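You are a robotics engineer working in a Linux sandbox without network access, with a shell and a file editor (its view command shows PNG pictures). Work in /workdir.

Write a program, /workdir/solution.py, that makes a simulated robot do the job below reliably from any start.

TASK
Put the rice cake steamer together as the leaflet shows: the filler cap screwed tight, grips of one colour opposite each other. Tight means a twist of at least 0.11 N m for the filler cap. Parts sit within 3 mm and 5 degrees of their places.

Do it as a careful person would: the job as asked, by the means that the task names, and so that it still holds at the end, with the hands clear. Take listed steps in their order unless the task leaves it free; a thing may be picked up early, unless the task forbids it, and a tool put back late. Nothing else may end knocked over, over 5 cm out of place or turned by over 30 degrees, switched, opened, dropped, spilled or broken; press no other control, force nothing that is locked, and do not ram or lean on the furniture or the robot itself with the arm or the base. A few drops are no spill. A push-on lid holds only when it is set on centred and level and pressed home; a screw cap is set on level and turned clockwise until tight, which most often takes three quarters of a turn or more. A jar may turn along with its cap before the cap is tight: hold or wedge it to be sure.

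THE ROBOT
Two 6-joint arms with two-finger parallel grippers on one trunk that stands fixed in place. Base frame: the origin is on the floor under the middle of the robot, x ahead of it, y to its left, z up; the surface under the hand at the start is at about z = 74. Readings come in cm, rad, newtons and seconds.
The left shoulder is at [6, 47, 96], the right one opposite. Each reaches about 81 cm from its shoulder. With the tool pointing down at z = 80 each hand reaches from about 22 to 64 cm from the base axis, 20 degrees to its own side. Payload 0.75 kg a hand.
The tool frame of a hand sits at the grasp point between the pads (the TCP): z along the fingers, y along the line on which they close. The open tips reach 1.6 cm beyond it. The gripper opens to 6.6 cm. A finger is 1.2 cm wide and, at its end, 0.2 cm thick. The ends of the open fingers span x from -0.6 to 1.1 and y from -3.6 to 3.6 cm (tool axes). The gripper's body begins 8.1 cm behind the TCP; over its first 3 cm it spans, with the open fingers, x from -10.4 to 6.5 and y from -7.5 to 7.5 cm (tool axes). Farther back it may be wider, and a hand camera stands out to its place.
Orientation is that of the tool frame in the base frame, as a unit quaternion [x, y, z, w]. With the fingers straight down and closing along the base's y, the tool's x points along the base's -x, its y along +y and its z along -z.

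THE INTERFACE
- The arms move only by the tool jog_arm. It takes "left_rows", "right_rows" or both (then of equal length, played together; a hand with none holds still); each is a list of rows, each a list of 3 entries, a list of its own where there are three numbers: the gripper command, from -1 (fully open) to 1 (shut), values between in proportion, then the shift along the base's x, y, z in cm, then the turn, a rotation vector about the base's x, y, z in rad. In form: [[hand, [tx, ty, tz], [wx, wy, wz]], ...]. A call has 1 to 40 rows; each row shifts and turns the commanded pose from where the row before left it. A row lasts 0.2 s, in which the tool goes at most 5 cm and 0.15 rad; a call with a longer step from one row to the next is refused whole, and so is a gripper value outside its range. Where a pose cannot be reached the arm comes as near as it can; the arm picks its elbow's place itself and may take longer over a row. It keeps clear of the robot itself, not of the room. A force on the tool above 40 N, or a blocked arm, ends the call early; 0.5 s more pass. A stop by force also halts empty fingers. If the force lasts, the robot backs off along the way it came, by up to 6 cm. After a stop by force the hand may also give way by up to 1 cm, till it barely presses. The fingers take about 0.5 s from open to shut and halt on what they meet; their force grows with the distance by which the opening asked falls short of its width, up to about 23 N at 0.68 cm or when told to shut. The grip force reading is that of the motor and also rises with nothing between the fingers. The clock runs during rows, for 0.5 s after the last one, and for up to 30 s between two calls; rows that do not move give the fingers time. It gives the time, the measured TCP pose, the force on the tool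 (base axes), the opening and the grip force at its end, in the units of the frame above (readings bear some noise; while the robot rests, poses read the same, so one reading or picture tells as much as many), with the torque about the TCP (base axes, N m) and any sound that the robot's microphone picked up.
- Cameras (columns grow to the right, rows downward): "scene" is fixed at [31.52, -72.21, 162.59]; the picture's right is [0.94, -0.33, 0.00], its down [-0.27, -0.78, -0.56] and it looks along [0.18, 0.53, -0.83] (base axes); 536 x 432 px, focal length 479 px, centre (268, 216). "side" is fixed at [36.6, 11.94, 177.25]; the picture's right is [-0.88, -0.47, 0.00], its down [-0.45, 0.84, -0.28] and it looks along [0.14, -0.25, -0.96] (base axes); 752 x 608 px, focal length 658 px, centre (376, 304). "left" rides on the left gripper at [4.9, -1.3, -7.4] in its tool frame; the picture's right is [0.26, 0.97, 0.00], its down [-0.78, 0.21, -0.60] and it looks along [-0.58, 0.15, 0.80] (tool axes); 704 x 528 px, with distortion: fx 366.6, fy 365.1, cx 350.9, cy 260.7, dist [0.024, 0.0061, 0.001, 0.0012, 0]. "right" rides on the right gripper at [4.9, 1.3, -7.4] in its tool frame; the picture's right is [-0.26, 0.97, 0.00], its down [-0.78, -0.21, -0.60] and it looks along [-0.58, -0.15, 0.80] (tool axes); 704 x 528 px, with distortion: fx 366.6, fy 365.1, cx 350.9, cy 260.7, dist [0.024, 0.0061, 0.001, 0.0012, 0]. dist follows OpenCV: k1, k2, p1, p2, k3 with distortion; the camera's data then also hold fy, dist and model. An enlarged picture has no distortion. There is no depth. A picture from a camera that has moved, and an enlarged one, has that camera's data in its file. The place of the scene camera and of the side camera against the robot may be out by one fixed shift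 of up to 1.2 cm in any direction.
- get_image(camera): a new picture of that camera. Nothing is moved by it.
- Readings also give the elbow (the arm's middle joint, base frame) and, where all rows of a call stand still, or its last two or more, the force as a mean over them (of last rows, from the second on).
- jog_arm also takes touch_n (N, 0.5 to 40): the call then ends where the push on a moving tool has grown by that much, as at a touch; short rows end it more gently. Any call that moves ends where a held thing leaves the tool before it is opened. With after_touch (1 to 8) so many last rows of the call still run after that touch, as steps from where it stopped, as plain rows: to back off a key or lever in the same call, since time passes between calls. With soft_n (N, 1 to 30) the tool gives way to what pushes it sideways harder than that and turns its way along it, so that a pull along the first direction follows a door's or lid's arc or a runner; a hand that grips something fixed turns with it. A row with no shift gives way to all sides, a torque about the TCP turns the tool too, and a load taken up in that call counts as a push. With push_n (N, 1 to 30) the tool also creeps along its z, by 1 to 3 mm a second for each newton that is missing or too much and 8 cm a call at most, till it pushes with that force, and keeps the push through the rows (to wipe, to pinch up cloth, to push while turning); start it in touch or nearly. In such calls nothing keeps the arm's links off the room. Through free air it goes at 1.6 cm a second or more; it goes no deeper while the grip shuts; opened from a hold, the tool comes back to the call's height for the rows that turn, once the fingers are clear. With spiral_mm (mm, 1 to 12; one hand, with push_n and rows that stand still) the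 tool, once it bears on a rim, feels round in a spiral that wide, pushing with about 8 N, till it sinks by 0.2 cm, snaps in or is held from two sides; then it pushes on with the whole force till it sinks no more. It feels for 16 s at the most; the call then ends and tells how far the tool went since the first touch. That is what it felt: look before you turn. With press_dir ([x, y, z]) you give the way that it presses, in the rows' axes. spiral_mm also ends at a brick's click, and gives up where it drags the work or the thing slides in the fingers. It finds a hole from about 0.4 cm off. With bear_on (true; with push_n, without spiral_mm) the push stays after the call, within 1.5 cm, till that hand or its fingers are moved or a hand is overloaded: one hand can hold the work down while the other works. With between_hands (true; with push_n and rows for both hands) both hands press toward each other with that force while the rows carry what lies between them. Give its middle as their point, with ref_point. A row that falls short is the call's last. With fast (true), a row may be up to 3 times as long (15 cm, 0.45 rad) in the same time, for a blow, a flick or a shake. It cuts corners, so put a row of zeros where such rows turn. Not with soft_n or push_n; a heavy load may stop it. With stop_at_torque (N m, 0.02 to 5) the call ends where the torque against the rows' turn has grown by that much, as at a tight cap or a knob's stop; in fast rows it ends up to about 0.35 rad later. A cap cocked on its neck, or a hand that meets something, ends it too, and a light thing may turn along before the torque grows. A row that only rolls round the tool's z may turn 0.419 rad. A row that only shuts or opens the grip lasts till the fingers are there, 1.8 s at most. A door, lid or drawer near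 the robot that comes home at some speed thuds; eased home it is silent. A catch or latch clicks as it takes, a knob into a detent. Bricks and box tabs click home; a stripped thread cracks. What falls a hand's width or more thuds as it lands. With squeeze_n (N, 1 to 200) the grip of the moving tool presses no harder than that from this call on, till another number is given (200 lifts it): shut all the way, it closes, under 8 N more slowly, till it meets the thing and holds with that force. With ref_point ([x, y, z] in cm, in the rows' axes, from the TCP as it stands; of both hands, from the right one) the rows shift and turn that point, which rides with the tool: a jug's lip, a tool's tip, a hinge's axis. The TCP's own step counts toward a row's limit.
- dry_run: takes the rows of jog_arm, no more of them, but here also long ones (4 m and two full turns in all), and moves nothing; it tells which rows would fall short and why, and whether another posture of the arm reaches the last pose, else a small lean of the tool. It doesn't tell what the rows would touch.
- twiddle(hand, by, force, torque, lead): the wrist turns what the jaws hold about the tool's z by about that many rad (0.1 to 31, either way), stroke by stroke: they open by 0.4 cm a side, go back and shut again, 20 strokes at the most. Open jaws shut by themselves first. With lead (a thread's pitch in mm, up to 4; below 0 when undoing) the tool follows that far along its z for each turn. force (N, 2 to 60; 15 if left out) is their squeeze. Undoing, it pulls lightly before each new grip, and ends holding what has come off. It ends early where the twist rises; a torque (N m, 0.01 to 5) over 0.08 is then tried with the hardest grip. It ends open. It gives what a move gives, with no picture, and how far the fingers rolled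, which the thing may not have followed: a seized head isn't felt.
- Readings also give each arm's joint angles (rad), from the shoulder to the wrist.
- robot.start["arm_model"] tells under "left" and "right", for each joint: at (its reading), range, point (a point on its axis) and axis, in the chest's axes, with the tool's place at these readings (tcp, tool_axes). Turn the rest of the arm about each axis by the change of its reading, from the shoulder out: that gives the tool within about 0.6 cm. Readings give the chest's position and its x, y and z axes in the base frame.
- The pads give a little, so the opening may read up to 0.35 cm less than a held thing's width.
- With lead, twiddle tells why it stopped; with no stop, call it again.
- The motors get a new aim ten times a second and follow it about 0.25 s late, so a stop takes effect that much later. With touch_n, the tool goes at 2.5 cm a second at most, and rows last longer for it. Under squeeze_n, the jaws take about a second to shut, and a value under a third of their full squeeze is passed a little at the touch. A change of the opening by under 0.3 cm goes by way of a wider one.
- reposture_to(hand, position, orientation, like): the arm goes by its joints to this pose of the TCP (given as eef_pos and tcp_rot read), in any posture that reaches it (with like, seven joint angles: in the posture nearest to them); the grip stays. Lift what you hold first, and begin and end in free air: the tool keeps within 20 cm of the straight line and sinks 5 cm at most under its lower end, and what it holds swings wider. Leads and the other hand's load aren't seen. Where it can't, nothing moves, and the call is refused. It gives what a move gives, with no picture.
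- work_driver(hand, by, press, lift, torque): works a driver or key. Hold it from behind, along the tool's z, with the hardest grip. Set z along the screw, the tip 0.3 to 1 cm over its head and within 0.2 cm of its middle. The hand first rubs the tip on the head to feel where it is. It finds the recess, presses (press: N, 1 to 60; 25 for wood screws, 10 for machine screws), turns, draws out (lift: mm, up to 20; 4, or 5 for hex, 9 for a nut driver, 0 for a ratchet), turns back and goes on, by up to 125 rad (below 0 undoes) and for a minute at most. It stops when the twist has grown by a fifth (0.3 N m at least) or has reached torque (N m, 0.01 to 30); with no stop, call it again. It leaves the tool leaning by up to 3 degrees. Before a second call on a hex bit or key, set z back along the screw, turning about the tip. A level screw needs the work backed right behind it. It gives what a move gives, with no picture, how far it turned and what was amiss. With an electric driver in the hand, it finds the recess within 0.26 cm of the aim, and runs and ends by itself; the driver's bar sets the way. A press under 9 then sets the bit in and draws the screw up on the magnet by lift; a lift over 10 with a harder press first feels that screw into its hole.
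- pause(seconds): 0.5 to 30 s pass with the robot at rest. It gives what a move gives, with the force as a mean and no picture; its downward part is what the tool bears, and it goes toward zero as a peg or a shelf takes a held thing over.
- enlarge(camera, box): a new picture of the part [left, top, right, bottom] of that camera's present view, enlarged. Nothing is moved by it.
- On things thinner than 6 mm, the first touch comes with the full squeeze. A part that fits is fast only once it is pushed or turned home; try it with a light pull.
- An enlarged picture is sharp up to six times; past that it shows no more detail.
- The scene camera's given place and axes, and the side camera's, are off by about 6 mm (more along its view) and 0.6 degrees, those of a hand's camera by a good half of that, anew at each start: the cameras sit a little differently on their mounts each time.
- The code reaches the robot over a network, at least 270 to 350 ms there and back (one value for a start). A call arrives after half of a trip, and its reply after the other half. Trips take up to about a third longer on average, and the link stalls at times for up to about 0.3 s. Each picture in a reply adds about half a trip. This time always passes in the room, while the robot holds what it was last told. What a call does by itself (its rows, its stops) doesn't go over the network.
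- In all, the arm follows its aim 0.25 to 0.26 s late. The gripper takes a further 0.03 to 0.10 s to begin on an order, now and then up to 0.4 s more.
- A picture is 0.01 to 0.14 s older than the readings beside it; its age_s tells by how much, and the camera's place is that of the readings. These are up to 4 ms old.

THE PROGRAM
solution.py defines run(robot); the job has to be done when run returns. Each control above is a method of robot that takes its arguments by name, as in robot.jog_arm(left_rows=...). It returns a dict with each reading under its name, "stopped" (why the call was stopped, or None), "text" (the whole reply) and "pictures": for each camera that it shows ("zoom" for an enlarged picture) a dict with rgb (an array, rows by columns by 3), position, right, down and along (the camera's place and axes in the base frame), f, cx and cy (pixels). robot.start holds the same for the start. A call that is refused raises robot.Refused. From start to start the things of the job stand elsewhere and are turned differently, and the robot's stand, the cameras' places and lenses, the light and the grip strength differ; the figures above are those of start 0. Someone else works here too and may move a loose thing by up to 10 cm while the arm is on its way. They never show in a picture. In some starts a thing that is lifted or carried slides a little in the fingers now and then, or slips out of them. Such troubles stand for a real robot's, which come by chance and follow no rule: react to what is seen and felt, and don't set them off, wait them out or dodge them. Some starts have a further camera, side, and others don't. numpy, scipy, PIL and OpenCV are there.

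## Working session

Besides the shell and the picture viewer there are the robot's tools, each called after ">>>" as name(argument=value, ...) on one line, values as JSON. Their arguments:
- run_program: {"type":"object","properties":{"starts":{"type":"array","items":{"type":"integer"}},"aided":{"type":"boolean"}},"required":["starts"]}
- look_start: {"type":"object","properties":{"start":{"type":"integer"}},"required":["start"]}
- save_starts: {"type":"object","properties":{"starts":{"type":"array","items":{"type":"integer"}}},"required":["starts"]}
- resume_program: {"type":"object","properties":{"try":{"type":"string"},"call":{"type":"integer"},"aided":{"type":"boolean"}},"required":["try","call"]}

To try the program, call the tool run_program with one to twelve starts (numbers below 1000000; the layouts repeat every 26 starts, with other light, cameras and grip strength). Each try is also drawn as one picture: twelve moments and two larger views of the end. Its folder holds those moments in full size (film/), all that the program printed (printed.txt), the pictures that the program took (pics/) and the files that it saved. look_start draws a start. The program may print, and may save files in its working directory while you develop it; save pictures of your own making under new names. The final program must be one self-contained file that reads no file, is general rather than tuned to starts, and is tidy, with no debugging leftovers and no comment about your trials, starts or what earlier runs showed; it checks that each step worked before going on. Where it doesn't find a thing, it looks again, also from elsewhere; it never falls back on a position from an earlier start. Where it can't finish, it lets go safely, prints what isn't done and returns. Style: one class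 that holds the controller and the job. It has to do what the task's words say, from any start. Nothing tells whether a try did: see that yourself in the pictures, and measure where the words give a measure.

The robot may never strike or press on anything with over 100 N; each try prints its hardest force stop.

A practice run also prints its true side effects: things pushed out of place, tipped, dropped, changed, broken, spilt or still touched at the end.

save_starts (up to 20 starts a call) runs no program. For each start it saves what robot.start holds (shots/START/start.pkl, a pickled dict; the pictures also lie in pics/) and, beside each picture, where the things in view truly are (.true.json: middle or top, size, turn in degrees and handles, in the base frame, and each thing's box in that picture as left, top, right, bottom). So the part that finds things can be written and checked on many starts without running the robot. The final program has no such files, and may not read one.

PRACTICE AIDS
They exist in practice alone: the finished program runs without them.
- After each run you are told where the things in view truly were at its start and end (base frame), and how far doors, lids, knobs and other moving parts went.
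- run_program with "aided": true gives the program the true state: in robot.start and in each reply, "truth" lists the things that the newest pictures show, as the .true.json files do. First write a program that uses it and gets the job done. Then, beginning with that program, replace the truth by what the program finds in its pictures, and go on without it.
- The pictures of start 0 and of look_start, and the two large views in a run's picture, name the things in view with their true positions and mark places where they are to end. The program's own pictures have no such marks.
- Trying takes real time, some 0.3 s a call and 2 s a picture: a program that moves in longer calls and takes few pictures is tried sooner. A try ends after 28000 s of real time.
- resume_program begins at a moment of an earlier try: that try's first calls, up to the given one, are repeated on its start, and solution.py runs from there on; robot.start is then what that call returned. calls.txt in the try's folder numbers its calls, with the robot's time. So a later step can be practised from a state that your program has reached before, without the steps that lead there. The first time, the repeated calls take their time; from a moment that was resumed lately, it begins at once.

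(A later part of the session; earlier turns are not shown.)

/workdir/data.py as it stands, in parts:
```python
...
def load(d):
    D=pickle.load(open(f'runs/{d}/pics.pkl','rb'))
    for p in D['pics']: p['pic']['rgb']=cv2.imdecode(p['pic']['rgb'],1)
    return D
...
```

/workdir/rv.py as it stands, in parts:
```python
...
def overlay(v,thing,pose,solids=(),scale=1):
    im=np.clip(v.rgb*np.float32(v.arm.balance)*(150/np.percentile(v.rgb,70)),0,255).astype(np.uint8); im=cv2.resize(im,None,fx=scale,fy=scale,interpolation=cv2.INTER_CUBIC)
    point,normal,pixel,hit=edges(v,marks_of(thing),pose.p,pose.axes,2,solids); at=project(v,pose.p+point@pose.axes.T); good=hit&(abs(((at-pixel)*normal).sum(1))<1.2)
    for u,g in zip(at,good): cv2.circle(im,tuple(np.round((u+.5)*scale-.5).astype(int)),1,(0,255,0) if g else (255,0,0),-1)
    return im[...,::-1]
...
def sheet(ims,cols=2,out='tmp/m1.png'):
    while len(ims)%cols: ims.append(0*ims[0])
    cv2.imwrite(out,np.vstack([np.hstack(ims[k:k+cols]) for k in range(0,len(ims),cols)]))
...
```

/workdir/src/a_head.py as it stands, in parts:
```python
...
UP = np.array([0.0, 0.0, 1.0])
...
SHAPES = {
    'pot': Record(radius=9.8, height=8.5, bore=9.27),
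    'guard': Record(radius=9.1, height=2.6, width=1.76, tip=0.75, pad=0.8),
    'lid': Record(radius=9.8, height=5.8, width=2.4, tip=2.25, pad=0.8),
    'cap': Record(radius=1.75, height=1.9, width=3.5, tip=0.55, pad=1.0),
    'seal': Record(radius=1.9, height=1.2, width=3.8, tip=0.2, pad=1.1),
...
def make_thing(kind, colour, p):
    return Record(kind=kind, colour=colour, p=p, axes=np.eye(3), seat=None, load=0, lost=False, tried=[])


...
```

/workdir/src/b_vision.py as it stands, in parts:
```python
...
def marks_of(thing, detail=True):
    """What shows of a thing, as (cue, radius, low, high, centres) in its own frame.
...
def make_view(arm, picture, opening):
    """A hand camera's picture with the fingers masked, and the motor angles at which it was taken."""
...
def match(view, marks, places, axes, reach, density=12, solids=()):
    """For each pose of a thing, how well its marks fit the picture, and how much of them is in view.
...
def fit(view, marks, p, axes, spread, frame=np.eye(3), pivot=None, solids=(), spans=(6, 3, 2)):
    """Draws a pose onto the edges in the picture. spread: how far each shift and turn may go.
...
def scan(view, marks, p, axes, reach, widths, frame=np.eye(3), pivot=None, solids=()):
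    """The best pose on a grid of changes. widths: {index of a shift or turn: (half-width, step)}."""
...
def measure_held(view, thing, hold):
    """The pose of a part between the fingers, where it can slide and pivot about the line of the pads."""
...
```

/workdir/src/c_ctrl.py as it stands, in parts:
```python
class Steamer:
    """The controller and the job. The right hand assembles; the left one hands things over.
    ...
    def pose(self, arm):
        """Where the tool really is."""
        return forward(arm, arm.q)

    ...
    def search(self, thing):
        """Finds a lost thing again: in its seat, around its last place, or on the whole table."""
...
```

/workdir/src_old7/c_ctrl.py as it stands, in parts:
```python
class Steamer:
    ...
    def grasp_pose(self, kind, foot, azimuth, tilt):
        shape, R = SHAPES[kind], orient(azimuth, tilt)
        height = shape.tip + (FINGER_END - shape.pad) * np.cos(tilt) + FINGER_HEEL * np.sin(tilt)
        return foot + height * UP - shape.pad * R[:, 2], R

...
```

View /workdir/tmp/m1.png

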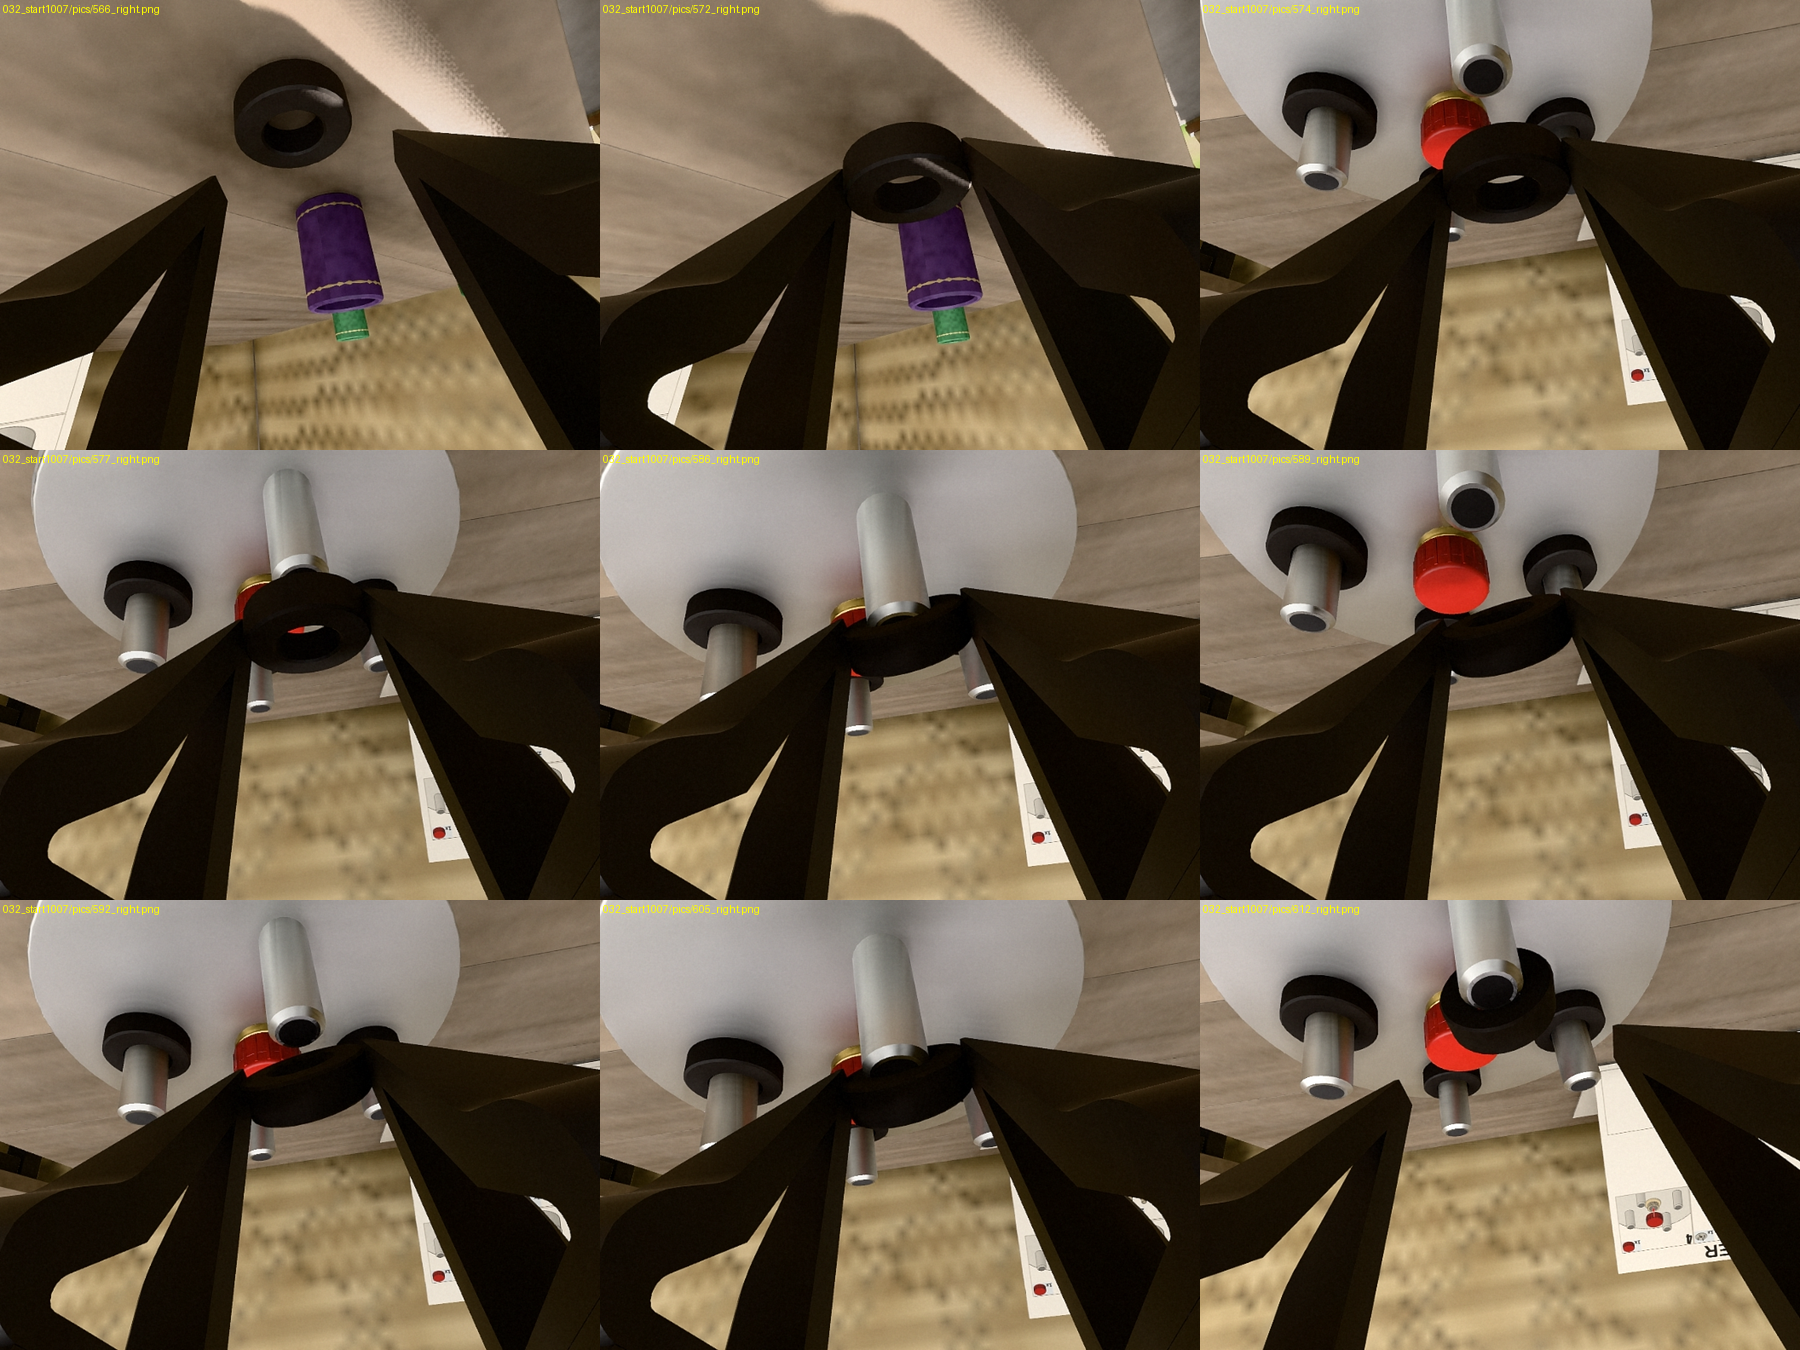

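View /workdir/tmp/m2.png

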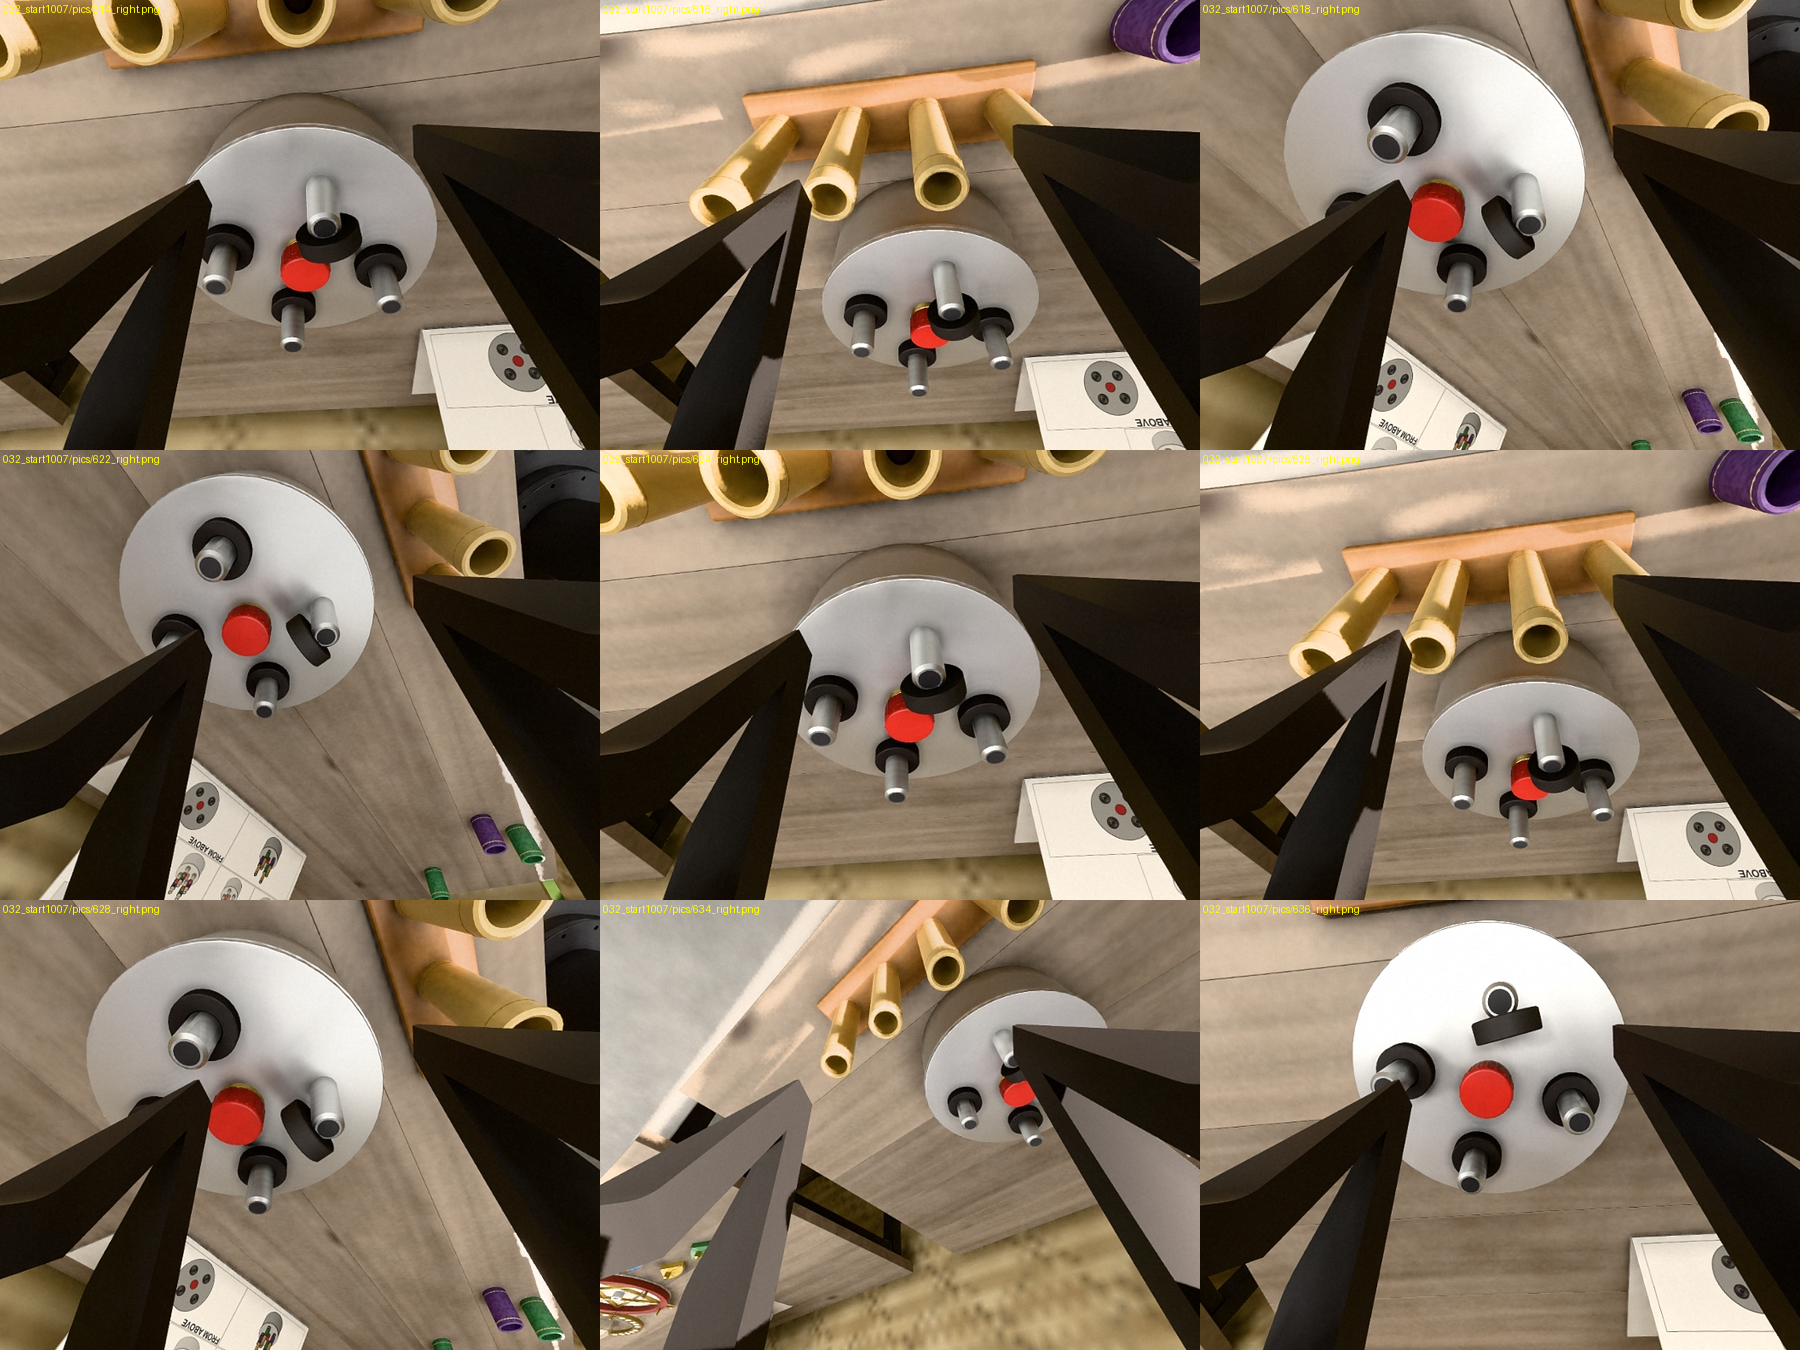

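```bash
cd /workdir && cat rv.py src/dev.py; cat g3.py; cat runs/032_start1007/pics/586_right.json; ls shots | tr '\n' ' '; ls runs | tr '\n' ' '; nproc
```

```text
exec(open('src/a_head.py').read()+open('src/b_vision.py').read())
import pickle,glob,sys,time
np.set_printoptions(precision=2,suppress=True,linewidth=220)
NAMES={'steamer pot':'pot','splash guard':'guard','steamer lid':'lid','filler cap':'cap','rubber seal':'seal','bamboo tube':'tube','woven grip':'grip'}
class Run:
    def __init__(s,d):
        s.d=d; s.D=pickle.load(open(f'runs/{d}/meta.pkl','rb')); s.meta=s.D['meta']
        s.files=sorted((f for f in glob.glob(f'runs/{d}/pics/*.png') if not f.split('/')[-1].startswith('000_') and f.endswith(('left.png','right.png'))),key=lambda f:int(f.split('/')[-1].split('_')[0]))
        assert len(s.files)>=len(s.meta),(len(s.files),len(s.meta))
    def view(s,n):
        m=s.meta[n-1]; ideal=Record(**s.D['ideal'][m['hand']]); arm=altered(ideal,ideal=ideal,name=m['hand'],balance=m['balance']); set_errors(arm,m['errors'])
        rgb=cv2.imread(s.files[n-1])[...,::-1].copy(); v=make_view(arm,dict(m['pic'],rgb=rgb),m['opening']); v.rgb=rgb; v.truth=m['truth']; v.calls=m['calls']; return v
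    def calls(s,name=None,kind=None):
        for n,m in enumerate(s.meta,1):
            for c in m['calls']:
                if (not name or c[0]==name) and (not kind or c[2].kind in kind.split()): yield n,c
def true_of(truth,kind,p):
    base={'nozzle':'lid','neck':'lid'}.get(kind,kind)
    c=[t for t in truth if NAMES.get(t['name'])==base]
    if not c: return np.full(3,np.nan),np.nan
    h=UP*SHAPES[base].height/2; t=min(c,key=lambda t:norm(np.array(t['centre'])-h-p)); f=np.array(t['centre'])-h
    if kind=='neck': f=f+LID_PLATE*UP
    if kind=='nozzle':
        N=f+ring(NOZZLE_CIRCLE,LID_PLATE,4,np.radians(t['yaw']+45)); f=N[apart(N,p).argmin()]
    return f,t['tilt']
def overlay(v,thing,pose,solids=(),scale=1):
    im=np.clip(v.rgb*np.float32(v.arm.balance)*(150/np.percentile(v.rgb,70)),0,255).astype(np.uint8); im=cv2.resize(im,None,fx=scale,fy=scale,interpolation=cv2.INTER_CUBIC)
    point,normal,pixel,hit=edges(v,marks_of(thing),pose.p,pose.axes,2,solids); at=project(v,pose.p+point@pose.axes.T); good=hit&(abs(((at-pixel)*normal).sum(1))<1.2)
    for u,g in zip(at,good): cv2.circle(im,tuple(np.round((u+.5)*scale-.5).astype(int)),1,(0,255,0) if g else (255,0,0),-1)
    return im[...,::-1]
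def redo(v,c):
    name,who,thing,a,k=c
    pose=globals()[name](v,thing,*a,**k); return pose,(a[1] if name!='measure_held' else ())
def sheet(ims,cols=2,out='tmp/m1.png'):
    while len(ims)%cols: ims.append(0*ims[0])
    cv2.imwrite(out,np.vstack([np.hstack(ims[k:k+cols]) for k in range(0,len(ims),cols)]))
if __name__=='__main__':
    ims=[]
    for a in sys.argv[1:]:
        if '_' in a: R=Run(a); continue
        v=R.view(int(a))
        if v.calls:
            c=v.calls[-1]; pose,S=redo(v,c); im=overlay(v,c[2],pose,S).copy(); print(a,c[0],c[1],c[2].kind,pose.p,round(pose.share,2))
        else: im=v.rgb[...,::-1].copy()
        cv2.putText(im,f'{R.d} #{a}',(5,15),0,.5,(0,255,255)); ims.append(im)
    sheet(ims)


import pickle, time, sys, traceback
np.set_printoptions(precision=2, suppress=True, linewidth=250)
NAMES={'steamer pot':'pot','splash guard':'guard','steamer lid':'lid','filler cap':'cap','rubber seal':'seal','bamboo tube':'tube','woven grip':'grip'}
def V(x): return '('+' '.join('%.2f'%v for v in np.ravel(x))+')'
def tap(name):
    f=globals()[name]
    def g(view,thing,*a,**k):
        r=f(view,thing,*a,**k); DEV.measured(name,view,thing,r,a,k); return r
    globals()[name]=g
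class Counted:
    def __init__(s,robot,n=0): s.r=robot; s.n=n; s.start=robot.start; s.Refused=robot.Refused
    def jog_arm(s,**k): s.n+=1; return s.r.jog_arm(**k)
    def get_image(s,**k): s.n+=1; return s.r.get_image(**k)
SNAP=None
class Dev(Steamer):
    def snapshot(s):
        D={k:v for k,v in vars(s).items() if k in('things','seats','routes','fixtures','table','pot','guard','lid','sweeps')}
        D['arms']=[altered(a,view=None) for a in s.arms]; D['state']={k:v for k,v in s.state.items() if k!='pictures'}
        s.snaps[s.robot.n]=pickle.dumps(D); pickle.dump(s.snaps,open('snaps.pkl','wb'))
    def advance(s):
        if s.seats: s.snapshot(); s.log('-- call',s.robot.n)
        super().advance()
    def __init__(s,robot):
        global DEV; DEV=s; robot=Counted(robot); s.snaps={}; s.trace=[]
        s.out=open('log.txt','w'); s.truth=robot.start.get('truth',[]); s.n=0; s.meta=[]; s.last={}; s.quiet=False; s.t0=time.time()
        if SNAP and robot.start['time_s']>5:
            import base64,zlib
            s.robot=robot; robot.n=SNAP[0]; vars(s).update(pickle.loads(zlib.decompress(base64.b64decode(SNAP[1])))); s.left,s.right=s.arms
        else: super().__init__(robot)
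        for n in('measure','measure_held','measure_seated'): tap(n)
    def log(s,*a): print('%.0f'%s.state['time_s'],*a,file=s.out,flush=True)
    def true_of(s,kind,p,truth=None):
        base={'nozzle':'lid','neck':'lid'}.get(kind,kind)
        c=[t for t in (truth or s.truth) if NAMES.get(t['name'])==base]
        if not c: return np.full(3,np.nan),np.nan
        h=UP*SHAPES[base].height/2; t=min(c,key=lambda t:norm(np.array(t['centre'])-h-p)); f=np.array(t['centre'])-h
        if kind=='neck': f=f+LID_PLATE*UP
        if kind=='nozzle':
            N=f+ring(NOZZLE_CIRCLE,LID_PLATE,4,np.radians(t['yaw']+45)); f=N[apart(N,p).argmin()]
        return f,t['tilt']
    def measured(s,name,view,thing,r,a,k):
        if s.quiet or (sys._getframe(2).f_code.co_name=='recognise' and r.share<.45) or sys._getframe(2).f_code.co_name=='measure_seated': return
        who=sys._getframe(2).f_code.co_name; who=sys._getframe(3).f_code.co_name if who in('locate','check_hold') else who; who='enter' if who=='held_lean' else who
        mid=r.p+(r.axes[:,2]-UP)*SHAPES[thing.kind].height/2; f,tilt=s.true_of(thing.kind,mid,view.truth)
        ref=view.p+view.R@a[0].foot if name=='measure_held' else thing.p
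        s.log('  #%d'%view.n,name[8:] or 'see',who,thing.kind,V(r.p),'chg',V(r.p-ref),'err',V(mid-f),'lean %.1f/%.1f'%(np.degrees(np.arccos(min(r.axes[2,2],1))),tilt),'sh %.2f n %d'%(r.share,getattr(r,'count',0)),'sc %.2f seen %.2f'%(r.score,r.seen) if hasattr(r,'score') else '')
        s.meta[view.n-1]['calls'].append((name,who,deepcopy(altered(thing,seat=bool(thing.seat))),[altered(x,thing=None,origin=None) if isinstance(x,Record) else x for x in a],k))
    def look(s,arm):
        r=s.robot.get_image(camera=arm.name); picture=r['pictures'][arm.name]; s.truth=r.get('truth',[]); s.n+=1
        arm.view=make_view(arm,picture,s.opening(arm)); arm.q=arm.view.q; arm.view.n=s.n; arm.view.truth=s.truth
        s.meta.append(dict(hand=arm.name,pic=dict(picture,rgb=None),opening=s.opening(arm),truth=s.truth,errors=arm.errors,balance=arm.balance,calls=[],who=sys._getframe(1).f_code.co_name))
        return arm.view
    def jog(s,arm,steps,**o):
        try: super().jog(arm,steps,**o)
        finally:
            s.trace.append(dict(t=s.state['time_s'],arm=arm.name,who=sys._getframe(1).f_code.co_name,q=arm.q,lag=arm.lag,aim=arm.aim,steps=steps,F=s.state[arm.name+'_contact_force'],T=s.state[arm.name+'_torque'],pose=s.pose(arm),truth=[(t['name'],t['centre'],t['tilt']) for t in s.state.get('truth',[])]))
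            T=s.state['text']; h=[l for l in T.split('\n') if 'heard' in l]
            tr={NAMES.get(t['name']):t for t in s.state.get('truth',[])}
            if s.state['stopped'] or h or o: s.log('  jog',arm.name,*o.values(),'STOP',(s.state['stopped'] or '')[:90],*h,'roll %.2f'%arm.q[5],V(s.pose(arm)[0]),'F',s.state[arm.name+'_contact_force'],'tau %.2f'%(-s.reading(arm.name)[1][:,2]@s.state[arm.name+'_torque']),'open',s.opening(arm),*[(k,tr[k]['yaw'],tr[k]['centre']) for k in('cap','lid') if k in tr and o])
    def steer(s,arm,offset,goal,step=.3,within=np.inf):
        t=s.state['time_s']; p,R=s.pose(arm); m0=p+R@offset-goal
        R0=R; r=super().steer(arm,offset,goal,step,within); p,R=s.pose(arm)
        x=''
        if arm.hold: f,tilt=s.true_of(arm.hold.thing.kind,p+R@offset,s.state.get('truth')); x='true %s tilt %.1f'%(V(f),tilt)
        s.log('  steer',r,'from',V(m0),'to',V(p+R@offset-goal),'%.0fs rot %.1f'%(s.state['time_s']-t,np.degrees(norm(rotvec(R@R0.T)))),'F',s.state[arm.name+'_contact_force'],x); return r
    def wiggle(s,arm,goal):
        m=s.held_foot(arm)-goal; super().wiggle(arm,goal); f,tilt=s.true_of(arm.hold.thing.kind,s.held_foot(arm),s.state.get('truth'))
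        s.log('  wiggle from',V(m),'to',V(s.held_foot(arm)-goal),'F',s.state[arm.name+'_contact_force'],'true',V(f),tilt)
    def survey(s):
        s.quiet=True
        try: super().survey()
        finally: s.quiet=False
        T=list({(t['name'],*np.round(t['centre'][:2])):t for m in s.meta for t in m['truth']}.values())
        s.log('SURVEY',s.table.ravel(),'real %.0f'%(time.time()-s.t0))
        for a in s.arms: s.log('  ',a.name,V(1e3*a.errors[:6]),V(a.errors[6:9]),V(a.errors[11:14]),V(a.balance))
        for t in s.things: s.log('  ',t.kind,t.colour or '',V(t.p),'err',V(t.p-s.true_of(t.kind,t.p,T)[0]))
    def choose_routes(s):
        super().choose_routes(); s.log('ROUTES',s.routes,'real %.0f'%(time.time()-s.t0))
    def pick(s,plan):
        s.log('INSTALL' if plan.seat else 'HOP',plan.arm.name,plan.thing.kind,V(plan.thing.p),'>',V(plan.foot),'tilt %.0f'%np.degrees(plan.tilt),'swing %.0f %.0f'%tuple(np.degrees(a-bearing(p-plan.arm.shoulder)) for a,p in((plan.azimuth,plan.thing.p),(plan.final,plan.foot))),'effort %.1f'%plan.effort)
        super().pick(plan); s.log('  open',s.opening(plan.arm))
    def drag(s,plan):
        s.log('DRAG',plan.arm.name,V(s.pot.p),'>',V(plan.foot),'cost %.1f'%plan.cost); super().drag(plan)
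    def enter(s,arm,seat,az):
        r=super().enter(arm,seat,az); s.log('  ENTER',seat.kind,r); return r
    def search(s,thing):
        s.log('SEARCH',thing.kind,V(thing.p)); super().search(thing); s.log('  found',V(thing.p),s.true_of(thing.kind,thing.p))
    def attempt(s,action,*a):
        def act():
            try: action(*a)
            except Exception as e:
                s.log('SETBACK',repr(e),[(t['name'],t['centre'],t['tilt']) for t in s.state.get('truth',[]) if t.get('tilt',0)>8]); raise
        return super().attempt(act)
def run(robot):
    s=Dev(robot)
    try: (EXPERIMENT if 'EXPERIMENT' in globals() else Dev.work)(s)
    except Exception: s.log(traceback.format_exc()); print(traceback.format_exc()[-600:])
    s.log('END real %.0f'%(time.time()-s.t0))
    pickle.dump(dict(ideal={a.name:vars(a.ideal) for a in s.arms},meta=s.meta,trace=s.trace),open('meta.pkl','wb'))
import re,glob,collections,numpy as np,sys
D=collections.defaultdict(list)
for pat in sys.argv[1:]:
  for f in glob.glob(f'runs/{pat}_*/log.txt'):
    for l in open(f):
        m=re.match(r'\d+\s+#(\d+) (\w+) (\S+) (\w+) .* err \((\S+) (\S+) (\S+)\).* sh (\S+) n (\d+)(?: sc (\S+) seen (\S+))?',l)
        if m: D[m[2],m[3],m[4]].append((float(m[8]),float(m[10] or 'nan'),float(m[11] or 'nan'),f.split('/')[1]+'#'+m[1]))
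for k in sorted(D):
    x=np.array([r[:3] for r in D[k]]); P=[0,2,10,50]
    print('%-32s n %3d sh'%(' '.join(k),len(x)),np.percentile(x[:,0],P).round(2),'sc',np.percentile(x[:,1],P).round(2),'seen',np.percentile(x[:,2],P).round(2),[r[3] for r in sorted(D[k])[:3] if r[0]<.56])
{"position": [45.98, -40.27, 92.19], "right": [0.0004, 0.9973, 0.0736], "down": [0.4019, -0.0675, 0.9132], "along": [0.9157, 0.0293, -0.4008], "f": 366.6, "cx": 350.9, "cy": 260.7, "fy": 365.1, "dist": [0.024, 0.0061, 0.001, 0.0012, 0], "model": "radial", "age_s": 0.021}0 1 10 11 12 13 14 15 16 17 18 19 2 20 21 22 23 24 25 3 4 5 6 7 8 9 001_start0 003_start1 004_start2 005_start0 005_start3 005_start4 005_start5 006_start6 007_start6 008_start3 008_start6 008_start9 009_start6 009_start9 010_start3 010_start6 010_start9 011_start26 011_start27 011_start28 011_start30 011_start31 011_start33 011_start34 011_start36 011_start37 011_start38 013_start0 013_start10 013_start3 013_start6 014_start3 015_start3 016_start0 016_start10 016_start13 016_start17 016_start3 016_start6 017_start17 018_start101 018_start102 018_start103 018_start104 018_start105 018_start106 018_start107 018_start108 018_start109 018_start110 018_start111 018_start112 019_start110 020_start200 020_start201 020_start202 020_start203 020_start204 020_start205 020_start206 020_start207 020_start208 020_start209 020_start210 020_start211 021_start300 021_start301 021_start302 021_start303 021_start304 021_start305 021_start306 021_start307 022_start524 022_start525 022_start526 022_start529 022_start530 022_start531 022_start532 022_start533 022_start534 022_start535 022_start536 022_start537 023_start525 023_start526 024_start526 025_start616 025_start617 025_start618 025_start619 025_start620 025_start621 025_start622 025_start623 025_start624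 025_start625 025_start626 025_start627 026_start618 027_start616 028_start618 029_start618 030_start616 031_start616 032_start1006 032_start1007 032_start1008 032_start1009 032_start1010 032_start1011 032_start1012 032_start1013 032_start1014 032_start1015 032_start1016 032_start1017 2
```

>>> save_starts(starts=[1007,1014])

```text
shots/1007: start.pkl, pics/000_scene.true.json, pics/000_right.true.json, pics/000_left.true.json, pics/000_side.true.json
shots/1014: start.pkl, pics/000_scene.true.json, pics/000_right.true.json, pics/000_left.true.json, pics/000_side.true.json
```

```bash
cd /workdir && cat > g7.py <<'E'
import re,glob,collections,numpy as np,sys
rows=[]
for pat in ('018','020','021','023','025'):
  for f in sorted(glob.glob(f'runs/{pat}_*/log.txt')):
    cur=None
    for l in open(f):
        m=re.match(r'\d+ INSTALL (\w+) (\w+) \((\S+) (\S+) \S+\) > \((\S+) (\S+) \S+\) tilt (\S+) swing (\S+) (\S+)',l)
        if m:
            cur=dict(run=f.split('/')[1],t=l.split()[0],kind=m[2],tilt=int(m[7]),swing=int(m[9]),goal=np.array([float(m[5]),float(m[6])]),wig=0,enter=[],guide=None,held=None,lean=0); rows.append(cur); continue
        if ' HOP ' in l: cur=None
        if cur is None: continue
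        m=re.match(r'\d+\s+#(\d+) (\w+) (\S+) (\w+) .* err \((\S+) (\S+) (\S+)\) lean (\S+)/(\S+)',l)
        if m and not cur['enter'] and not cur['wig']:
            e=np.array([float(m[k]) for k in (5,6,7)])
            if m[3]=='sight_guide' and m[2]=='see': cur['guide']=e
            if m[3]=='enter': cur['held']=e
        if m and m[3]=='enter': cur['lean']=max(cur['lean'],float(m[9]))
        if 'wiggle' in l and not cur['enter']: cur['wig']+=1
        m=re.search(r'ENTER \w+ (\w+)',l)
        if m: cur['enter'].append(m[1]=='True')
for kind in ('seal','tube','grip'):
  for tilt in (0,10,20,28):
    R=[r for r in rows if r['kind']==kind and r['tilt']==tilt and r['guide'] is not None and r['held'] is not None]
    if not R: continue
    E=[]
    for r in R:
        a=bearing=np.arctan2(r['goal'][1]+47,r['goal'][0]-6)+np.radians(r['swing']); o=np.array([np.cos(a),np.sin(a),0]); s=np.array([-o[1],o[0],0])
        d=r['guide']-r['held']; E.append([d@o,d@s,d[2],r['guide']@o,r['held']@o]); r['e']=np.round(E[-1],2)
    E=np.array(E); print(kind,tilt,len(R),'mean',np.nanmean(E,0).round(2),'sd',np.nanstd(E,0).round(2),'wig',np.mean([r['wig'] for r in R]).round(2),'first fail',sum(not r['enter'][0] for r in R if r['enter']))
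for r in rows:
    if r['kind']=='seal' and r['enter'] and (not r['enter'][0] or r['lean']>5): print(r['run'],r['t'],r['tilt'],r['swing'],r['wig'],r['enter'],r['lean'],r.get('e'))
E
python g7.py; python - <<'E'
import json,glob,numpy as np
for run in ('032_start1007','032_start1014'):
    print(run,[(f.split('/')[-1][:3],int(np.degrees(np.arccos(-j['along'][2]))-37),np.round(j['position']).astype(int).tolist()) for f in sorted(glob.glob(f'/workdir/runs/{run}/pics/*_right.json')) for j in [json.load(open(f))] if 370<int(f.split('/')[-1][:3])<615])
E
```

```text
seal 0 83 mean [ 0.08 -0.04 -0.17  0.05 -0.04] sd [0.06 0.05 0.07 0.17 0.18] wig 1.01 first fail 0
seal 10 40 mean [ 0.14 -0.05 -0.18  0.09 -0.05] sd [0.08 0.06 0.06 0.18 0.15] wig 1.02 first fail 0
seal 20 10 mean [ 0.18 -0.01 -0.15  0.1  -0.08] sd [0.07 0.04 0.06 0.13 0.09] wig 1.0 first fail 1
seal 28 11 mean [ 0.26 -0.07 -0.23  0.09 -0.17] sd [0.09 0.06 0.05 0.16 0.13] wig 0.91 first fail 1
tube 0 82 mean [ 0.07 -0.04 -0.06  0.02 -0.05] sd [0.05 0.06 0.07 0.15 0.14] wig 1.28 first fail 0
tube 10 33 mean [ 0.08 -0.03 -0.04  0.05 -0.02] sd [0.05 0.06 0.07 0.13 0.13] wig 1.52 first fail 1
tube 20 22 mean [ 0.1  -0.02 -0.02  0.08 -0.03] sd [0.06 0.05 0.08 0.17 0.15] wig 2.0 first fail 2
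tube 28 3 mean [ 0.09 -0.01 -0.16  0.23  0.15] sd [0.04 0.04 0.09 0.03 0.01] wig 1.0 first fail 0
grip 0 53 mean [-0.02 -0.02 -0.09 -0.    0.01] sd [0.07 0.08 0.08 0.14 0.13] wig 1.26 first fail 0
grip 10 25 mean [ 0.05  0.   -0.09  0.01 -0.04] sd [0.1  0.06 0.06 0.18 0.18] wig 1.16 first fail 0
grip 20 18 mean [ 0.11 -0.05 -0.06  0.12  0.01] sd [0.08 0.06 0.07 0.18 0.16] wig 1.22 first fail 0
grip 28 7 mean [ 0.11 -0.01  0.    0.19  0.08] sd [0.03 0.07 0.06 0.19 0.19] wig 1.29 first fail 0
020_start200 859 20 48 1 [False, True] 2.0 [ 0.22  0.05 -0.19  0.13 -0.09]
025_start620 961 28 -36 0 [False, False, False] 6.0 [ 0.42 -0.18 -0.34  0.01 -0.42]
032_start1007 [('375', 0, [61, -46, 97]), ('377', 0, [48, -42, 102]), ('379', 9, [36, -20, 90]), ('381', 9, [37, -20, 84]), ('387', 10, [37, -19, 85]), ('390', 10, [59, -40, 98]), ('393', 11, [58, -43, 97]), ('408', 11, [58, -43, 94]), ('418', 13, [58, -43, 97]), ('420', 0, [56, -37, 101]), ('422', 0, [53, -59, 91]), ('424', 0, [53, -59, 85]), ('430', 1, [53, -59, 86]), ('432', 1, [55, -36, 98]), ('435', 2, [57, -40, 98]), ('450', 2, [57, -39, 96]), ('453', 13, [56, -40, 98]), ('456', 21, [55, -41, 95]), ('459', 25, [56, -40, 95]), ('462', 24, [55, -41, 94]), ('469', 26, [55, -41, 93]), ('473', 27, [50, -58, 82]), ('481', 28, [50, -58, 84]), ('485', 0, [53, -59, 91]), ('487', 0, [53, -59, 85]), ('495', 1, [53, -59, 86]), ('497', 1, [56, -36, 98]), ('500', 1, [57, -40, 97]), ('518', 2, [57, -39, 95]), ('526', 2, [57, -39, 98]), ('528', 0, [50, -38, 101]), ('530', 0, [51, -23, 91]), ('532', 0, [51, -23, 85]), ('539', 1, [51, -23, 86]), ('541', 0, [52, -48, 98]), ('544', 1, [54, -51, 98]), ('552', 0, [54, -51, 95]), ('560', 1, [55, -51, 98]), ('562', 0, [47, -46, 101]), ('564', 26, [37, 2, 88]), ('566', 28, [37, 3, 82]), ('572', 27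, [37, 3, 83]), ('574', 27, [47, -40, 96]), ('577', 27, [46, -40, 95]), ('586', 29, [46, -40, 92]), ('589', 28, [47, -40, 95]), ('592', 28, [46, -40, 94]), ('605', 29, [46, -40, 92]), ('612', 32, [46, -40, 94]), ('614', 0, [43, -40, 101])]
032_start1014 [('373', 7, [51, -70, 96]), ('380', 7, [51, -70, 94]), ('389', 9, [51, -70, 97]), ('391', -3, [47, -67, 101]), ('394', -3, [46, -25, 92]), ('396', -3, [46, -25, 86]), ('404', -3, [46, -26, 86]), ('406', 1, [51, -62, 98]), ('409', 2, [50, -66, 97]), ('418', 2, [51, -66, 95]), ('426', 4, [50, -66, 98]), ('428', -3, [64, -60, 101]), ('430', 6, [38, -6, 91]), ('432', 7, [39, -5, 85]), ('439', 6, [39, -6, 86]), ('443', 13, [43, -75, 97]), ('446', 14, [42, -75, 96]), ('452', 14, [42, -75, 94]), ('460', 14, [41, -76, 96]), ('462', 4, [38, -79, 101]), ('464', 24, [38, 2, 88]), ('467', 24, [39, 3, 83]), ('473', 23, [39, 3, 83]), ('476', 24, [43, -62, 96]), ('479', 24, [41, -61, 94]), ('485', 27, [42, -62, 93]), ('488', 27, [42, -62, 95]), ('492', 28, [41, -61, 94]), ('495', 28, [42, -62, 95]), ('498', 27, [41, -61, 94]), ('502', 28, [35, -12, 83]), ('512', 30, [35, -12, 84]), ('516', -3, [38, -9, 92]), ('518', -3, [38, -9, 86]), ('526', -2, [37, -8, 86]), ('528', -3, [46, -60, 98]), ('531', -2, [44, -63, 97]), ('539', -1, [44, -62, 95]), ('548', -1, [44, -62, 98]), ('550', -3, [39, -60, 101]), ('553', 12, [43, -49, 101]), ('555', 13, [44, -50, 96]), ('561', 13, [44, -50, 97]), ('563', 15, [48, -71, 106]), ('566', 15, [51, -70, 106]), ('577', 16, [51, -69, 103]), ('587', 16, [51, -69, 105]), ('589', -3, [48, -68, 103]), ('591', 7, [39, -49, 102]), ('593', 7, [40, -49, 97]), ('600', 8, [40, -49, 98]), ('602', 5, [53, -60, 107]), ('605', 5, [51, -63, 106]), ('610', 5, [51, -62, 103])]
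```

```bash
cd /workdir && cat > g8.py <<'E'
exec(open('/workdir/rv.py').read().split("if __name__")[0]); exec(open('src/c_ctrl.py').read())
import json
def load(run,start):
    s=Steamer(Record(start=pickle.load(open(f'shots/{start}/start.pkl','rb'))))
    def view(n,opening=3.65):
        pic=json.load(open(f'runs/{run}/pics/{n}_right.json')); pic['rgb']=rgb=cv2.imread(f'runs/{run}/pics/{n}_right.png')[...,::-1].copy()
        v=make_view(s.right,pic,opening); v.rgb=rgb; return v
    return view
def nominal(tilt):
    p,R=grasp_pose('seal',0*UP,0.0,np.radians(tilt)); return Record(foot=R.T@-p,axes=R.T,tilt=np.radians(tilt))
def pivot_of(v,pose):
    a=v.R.T@pose.axes[:,2]; return np.degrees(np.arctan2(a[0],-a[2]))
def wide(v,thing,hold):
    p,axes=v.p+v.R@hold.foot,v.R@hold.axes
    about=dict(frame=v.R,pivot=v.p+SHAPES['seal'].pad*v.R[:,2]); marks=marks_of(thing)
    f=scan(v,marks,p,axes,.15,{0:(.6,.2),2:(.6,.3),4:(1.3,.1)},**about)
    return f,fit(v,marks,f.p,f.axes,[.2,.08,.15,.003,.03,.02],spans=(9,5,3),**about)
if __name__=='__main__':
  thing=make_thing('seal',None,None); ims=[]
  for run,start,seqs in (('032_start1007',1007,((28,(572,574,577,586,589,592,605)),(0,(430,432,435,450,453,456,459,462,469,481)))),('032_start1014',1014,((28,(473,476,479,485,488,492,495,498,502)),))):
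    view=load(run,start)
    for tilt,seq in seqs:
        hold=nominal(tilt)
        for n in seq:
            v=view(n); pose=measure_held(v,thing,hold); t=time.time(); f,w=wide(v,thing,hold)
            print(n,'now piv %.0f sh %.2f n %d'%(pivot_of(v,pose),pose.share,pose.count),v.R.T@(pose.p-v.p),'| wide piv %.0f sc %.2f > %.0f sh %.2f n %d'%(pivot_of(v,f),f.score,pivot_of(v,w),w.share,w.count),v.R.T@(w.p-v.p),'%.2fs'%(time.time()-t))
            if n in(577,586,589,592,605,450): ims+=[overlay(v,thing,x)[90:330,220:520] for x in(pose,w)]
            if pose.share>.45: hold.foot,hold.axes=v.R.T@(pose.p-v.p),v.R.T@pose.axes
        print()
  sheet([cv2.resize(i,None,fx=1.5,fy=1.5) for i in ims],4)
E
python g8.py
```

```text
572 now piv -25 sh 0.48 n 21 [0.45 0.23 1.91] | wide piv -91 sc 0.82 > -93 sh 0.51 n 20 [1.39 0.06 1.32] 0.02s
574 now piv -27 sh 0.72 n 31 [0.64 0.39 1.52] | wide piv -25 sc 0.91 > -25 sh 0.58 n 26 [0.52 0.33 1.74] 0.02s
577 now piv -28 sh 0.79 n 34 [0.7  0.44 1.4 ] | wide piv -27 sc 0.99 > -28 sh 0.79 n 34 [0.7  0.44 1.4 ] 0.02s
586 now piv -40 sh 0.50 n 12 [0.96 0.38 0.52] | wide piv -45 sc 0.80 > -45 sh 0.64 n 16 [0.43 0.35 1.1 ] 0.02s
589 now piv -42 sh 0.69 n 18 [0.4  0.38 1.23] | wide piv -46 sc 1.00 > -47 sh 0.67 n 14 [1.06 0.37 0.13] 0.02s
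592 now piv -42 sh 0.77 n 20 [0.39 0.38 1.23] | wide piv -77 sc 1.00 > -78 sh 0.96 n 24 [0.86 0.33 1.12] 0.02s
605 now piv -42 sh 0.64 n 16 [0.4  0.33 1.16] | wide piv -83 sc 0.98 > -82 sh 0.63 n 17 [0.65 0.31 1.45] 0.03s

430 now piv -1 sh 1.00 n 50 [0.21 0.38 1.49] | wide piv 74 sc 0.66 > 74 sh 0.24 n 12 [-0.2   0.19  1.8 ] 0.03s
432 now piv -2 sh 1.00 n 50 [0.27 0.42 1.38] | wide piv -1 sc 1.00 > -2 sh 1.00 n 50 [0.27 0.42 1.38] 0.03s
435 now piv -3 sh 1.00 n 50 [0.29 0.42 1.35] | wide piv 61 sc 1.00 > 60 sh 0.52 n 27 [-0.16  0.4   1.21] 0.03s
450 now piv -15 sh 0.55 n 27 [0.14 0.35 1.83] | wide piv -26 sc 0.88 > -25 sh 0.76 n 34 [0.5  0.43 1.22] 0.03s
453 now piv -25 sh 0.78 n 35 [0.51 0.42 1.24] | wide piv -21 sc 0.92 > -21 sh 0.60 n 27 [0.25 0.32 1.74] 0.03s
456 now piv -26 sh 0.86 n 38 [0.53 0.43 1.21] | wide piv -25 sc 0.97 > -25 sh 0.73 n 32 [0.47 0.41 1.33] 0.03s
459 now piv -26 sh 0.83 n 35 [0.56 0.46 1.16] | wide piv -26 sc 0.94 > -27 sh 0.92 n 36 [0.63 0.49 1.03] 0.03s
462 now piv -27 sh 0.98 n 40 [0.58 0.47 1.12] | wide piv -26 sc 1.00 > -27 sh 0.98 n 40 [0.58 0.47 1.12] 0.03s
469 now piv -28 sh 0.80 n 32 [0.54 0.45 1.22] | wide piv -38 sc 1.00 > -35 sh 0.81 n 22 [0.96 0.61 0.46] 0.03s
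481 now piv -28 sh 0.20 n 5 [-0.23  0.45  0.42] | wide piv 18 sc 0.21 > 17 sh 0.11 n 7 [0.99 0.37 2.23] 0.03s

473 now piv -28 sh 0.93 n 41 [ 0.62 -0.13  1.82] | wide piv -28 sc 0.95 > -29 sh 0.98 n 43 [ 0.67 -0.12  1.73] 0.03s
476 now piv -30 sh 0.80 n 35 [ 0.67 -0.12  1.75] | wide piv -28 sc 0.84 > -28 sh 0.76 n 34 [ 0.57 -0.15  1.97] 0.03s
479 now piv -30 sh 0.86 n 38 [ 0.67 -0.12  1.74] | wide piv -30 sc 0.91 > -30 sh 0.88 n 38 [ 0.72 -0.12  1.64] 0.03s
485 now piv -33 sh 0.62 n 25 [ 0.62 -0.17  1.87] | wide piv -41 sc 0.91 > -40 sh 0.58 n 18 [ 0.72 -0.19  2.13] 0.03s
488 now piv -33 sh 0.62 n 25 [ 0.6  -0.17  1.91] | wide piv -90 sc 0.93 > -91 sh 0.29 n 12 [ 1.56 -0.22  0.53] 0.03s
492 now piv -31 sh 0.38 n 17 [ 0.59 -0.18  1.99] | wide piv -39 sc 0.81 > -38 sh 0.34 n 11 [ 0.64 -0.21  2.4 ] 0.02s
495 now piv -33 sh 0.68 n 27 [ 0.6  -0.18  1.88] | wide piv -39 sc 0.91 > -40 sh 0.72 n 23 [ 0.6  -0.21  2.4 ] 0.02s
498 now piv -31 sh 0.33 n 15 [ 0.65 -0.16  1.91] | wide piv -39 sc 0.84 > -37 sh 0.42 n 13 [ 0.76 -0.12  1.75] 0.02s
502 now piv -34 sh 0.82 n 31 [ 0.63 -0.17  1.88] | wide piv -39 sc 1.00 > -38 sh 0.90 n 28 [ 0.86 -0.12  1.43] 0.02s
```

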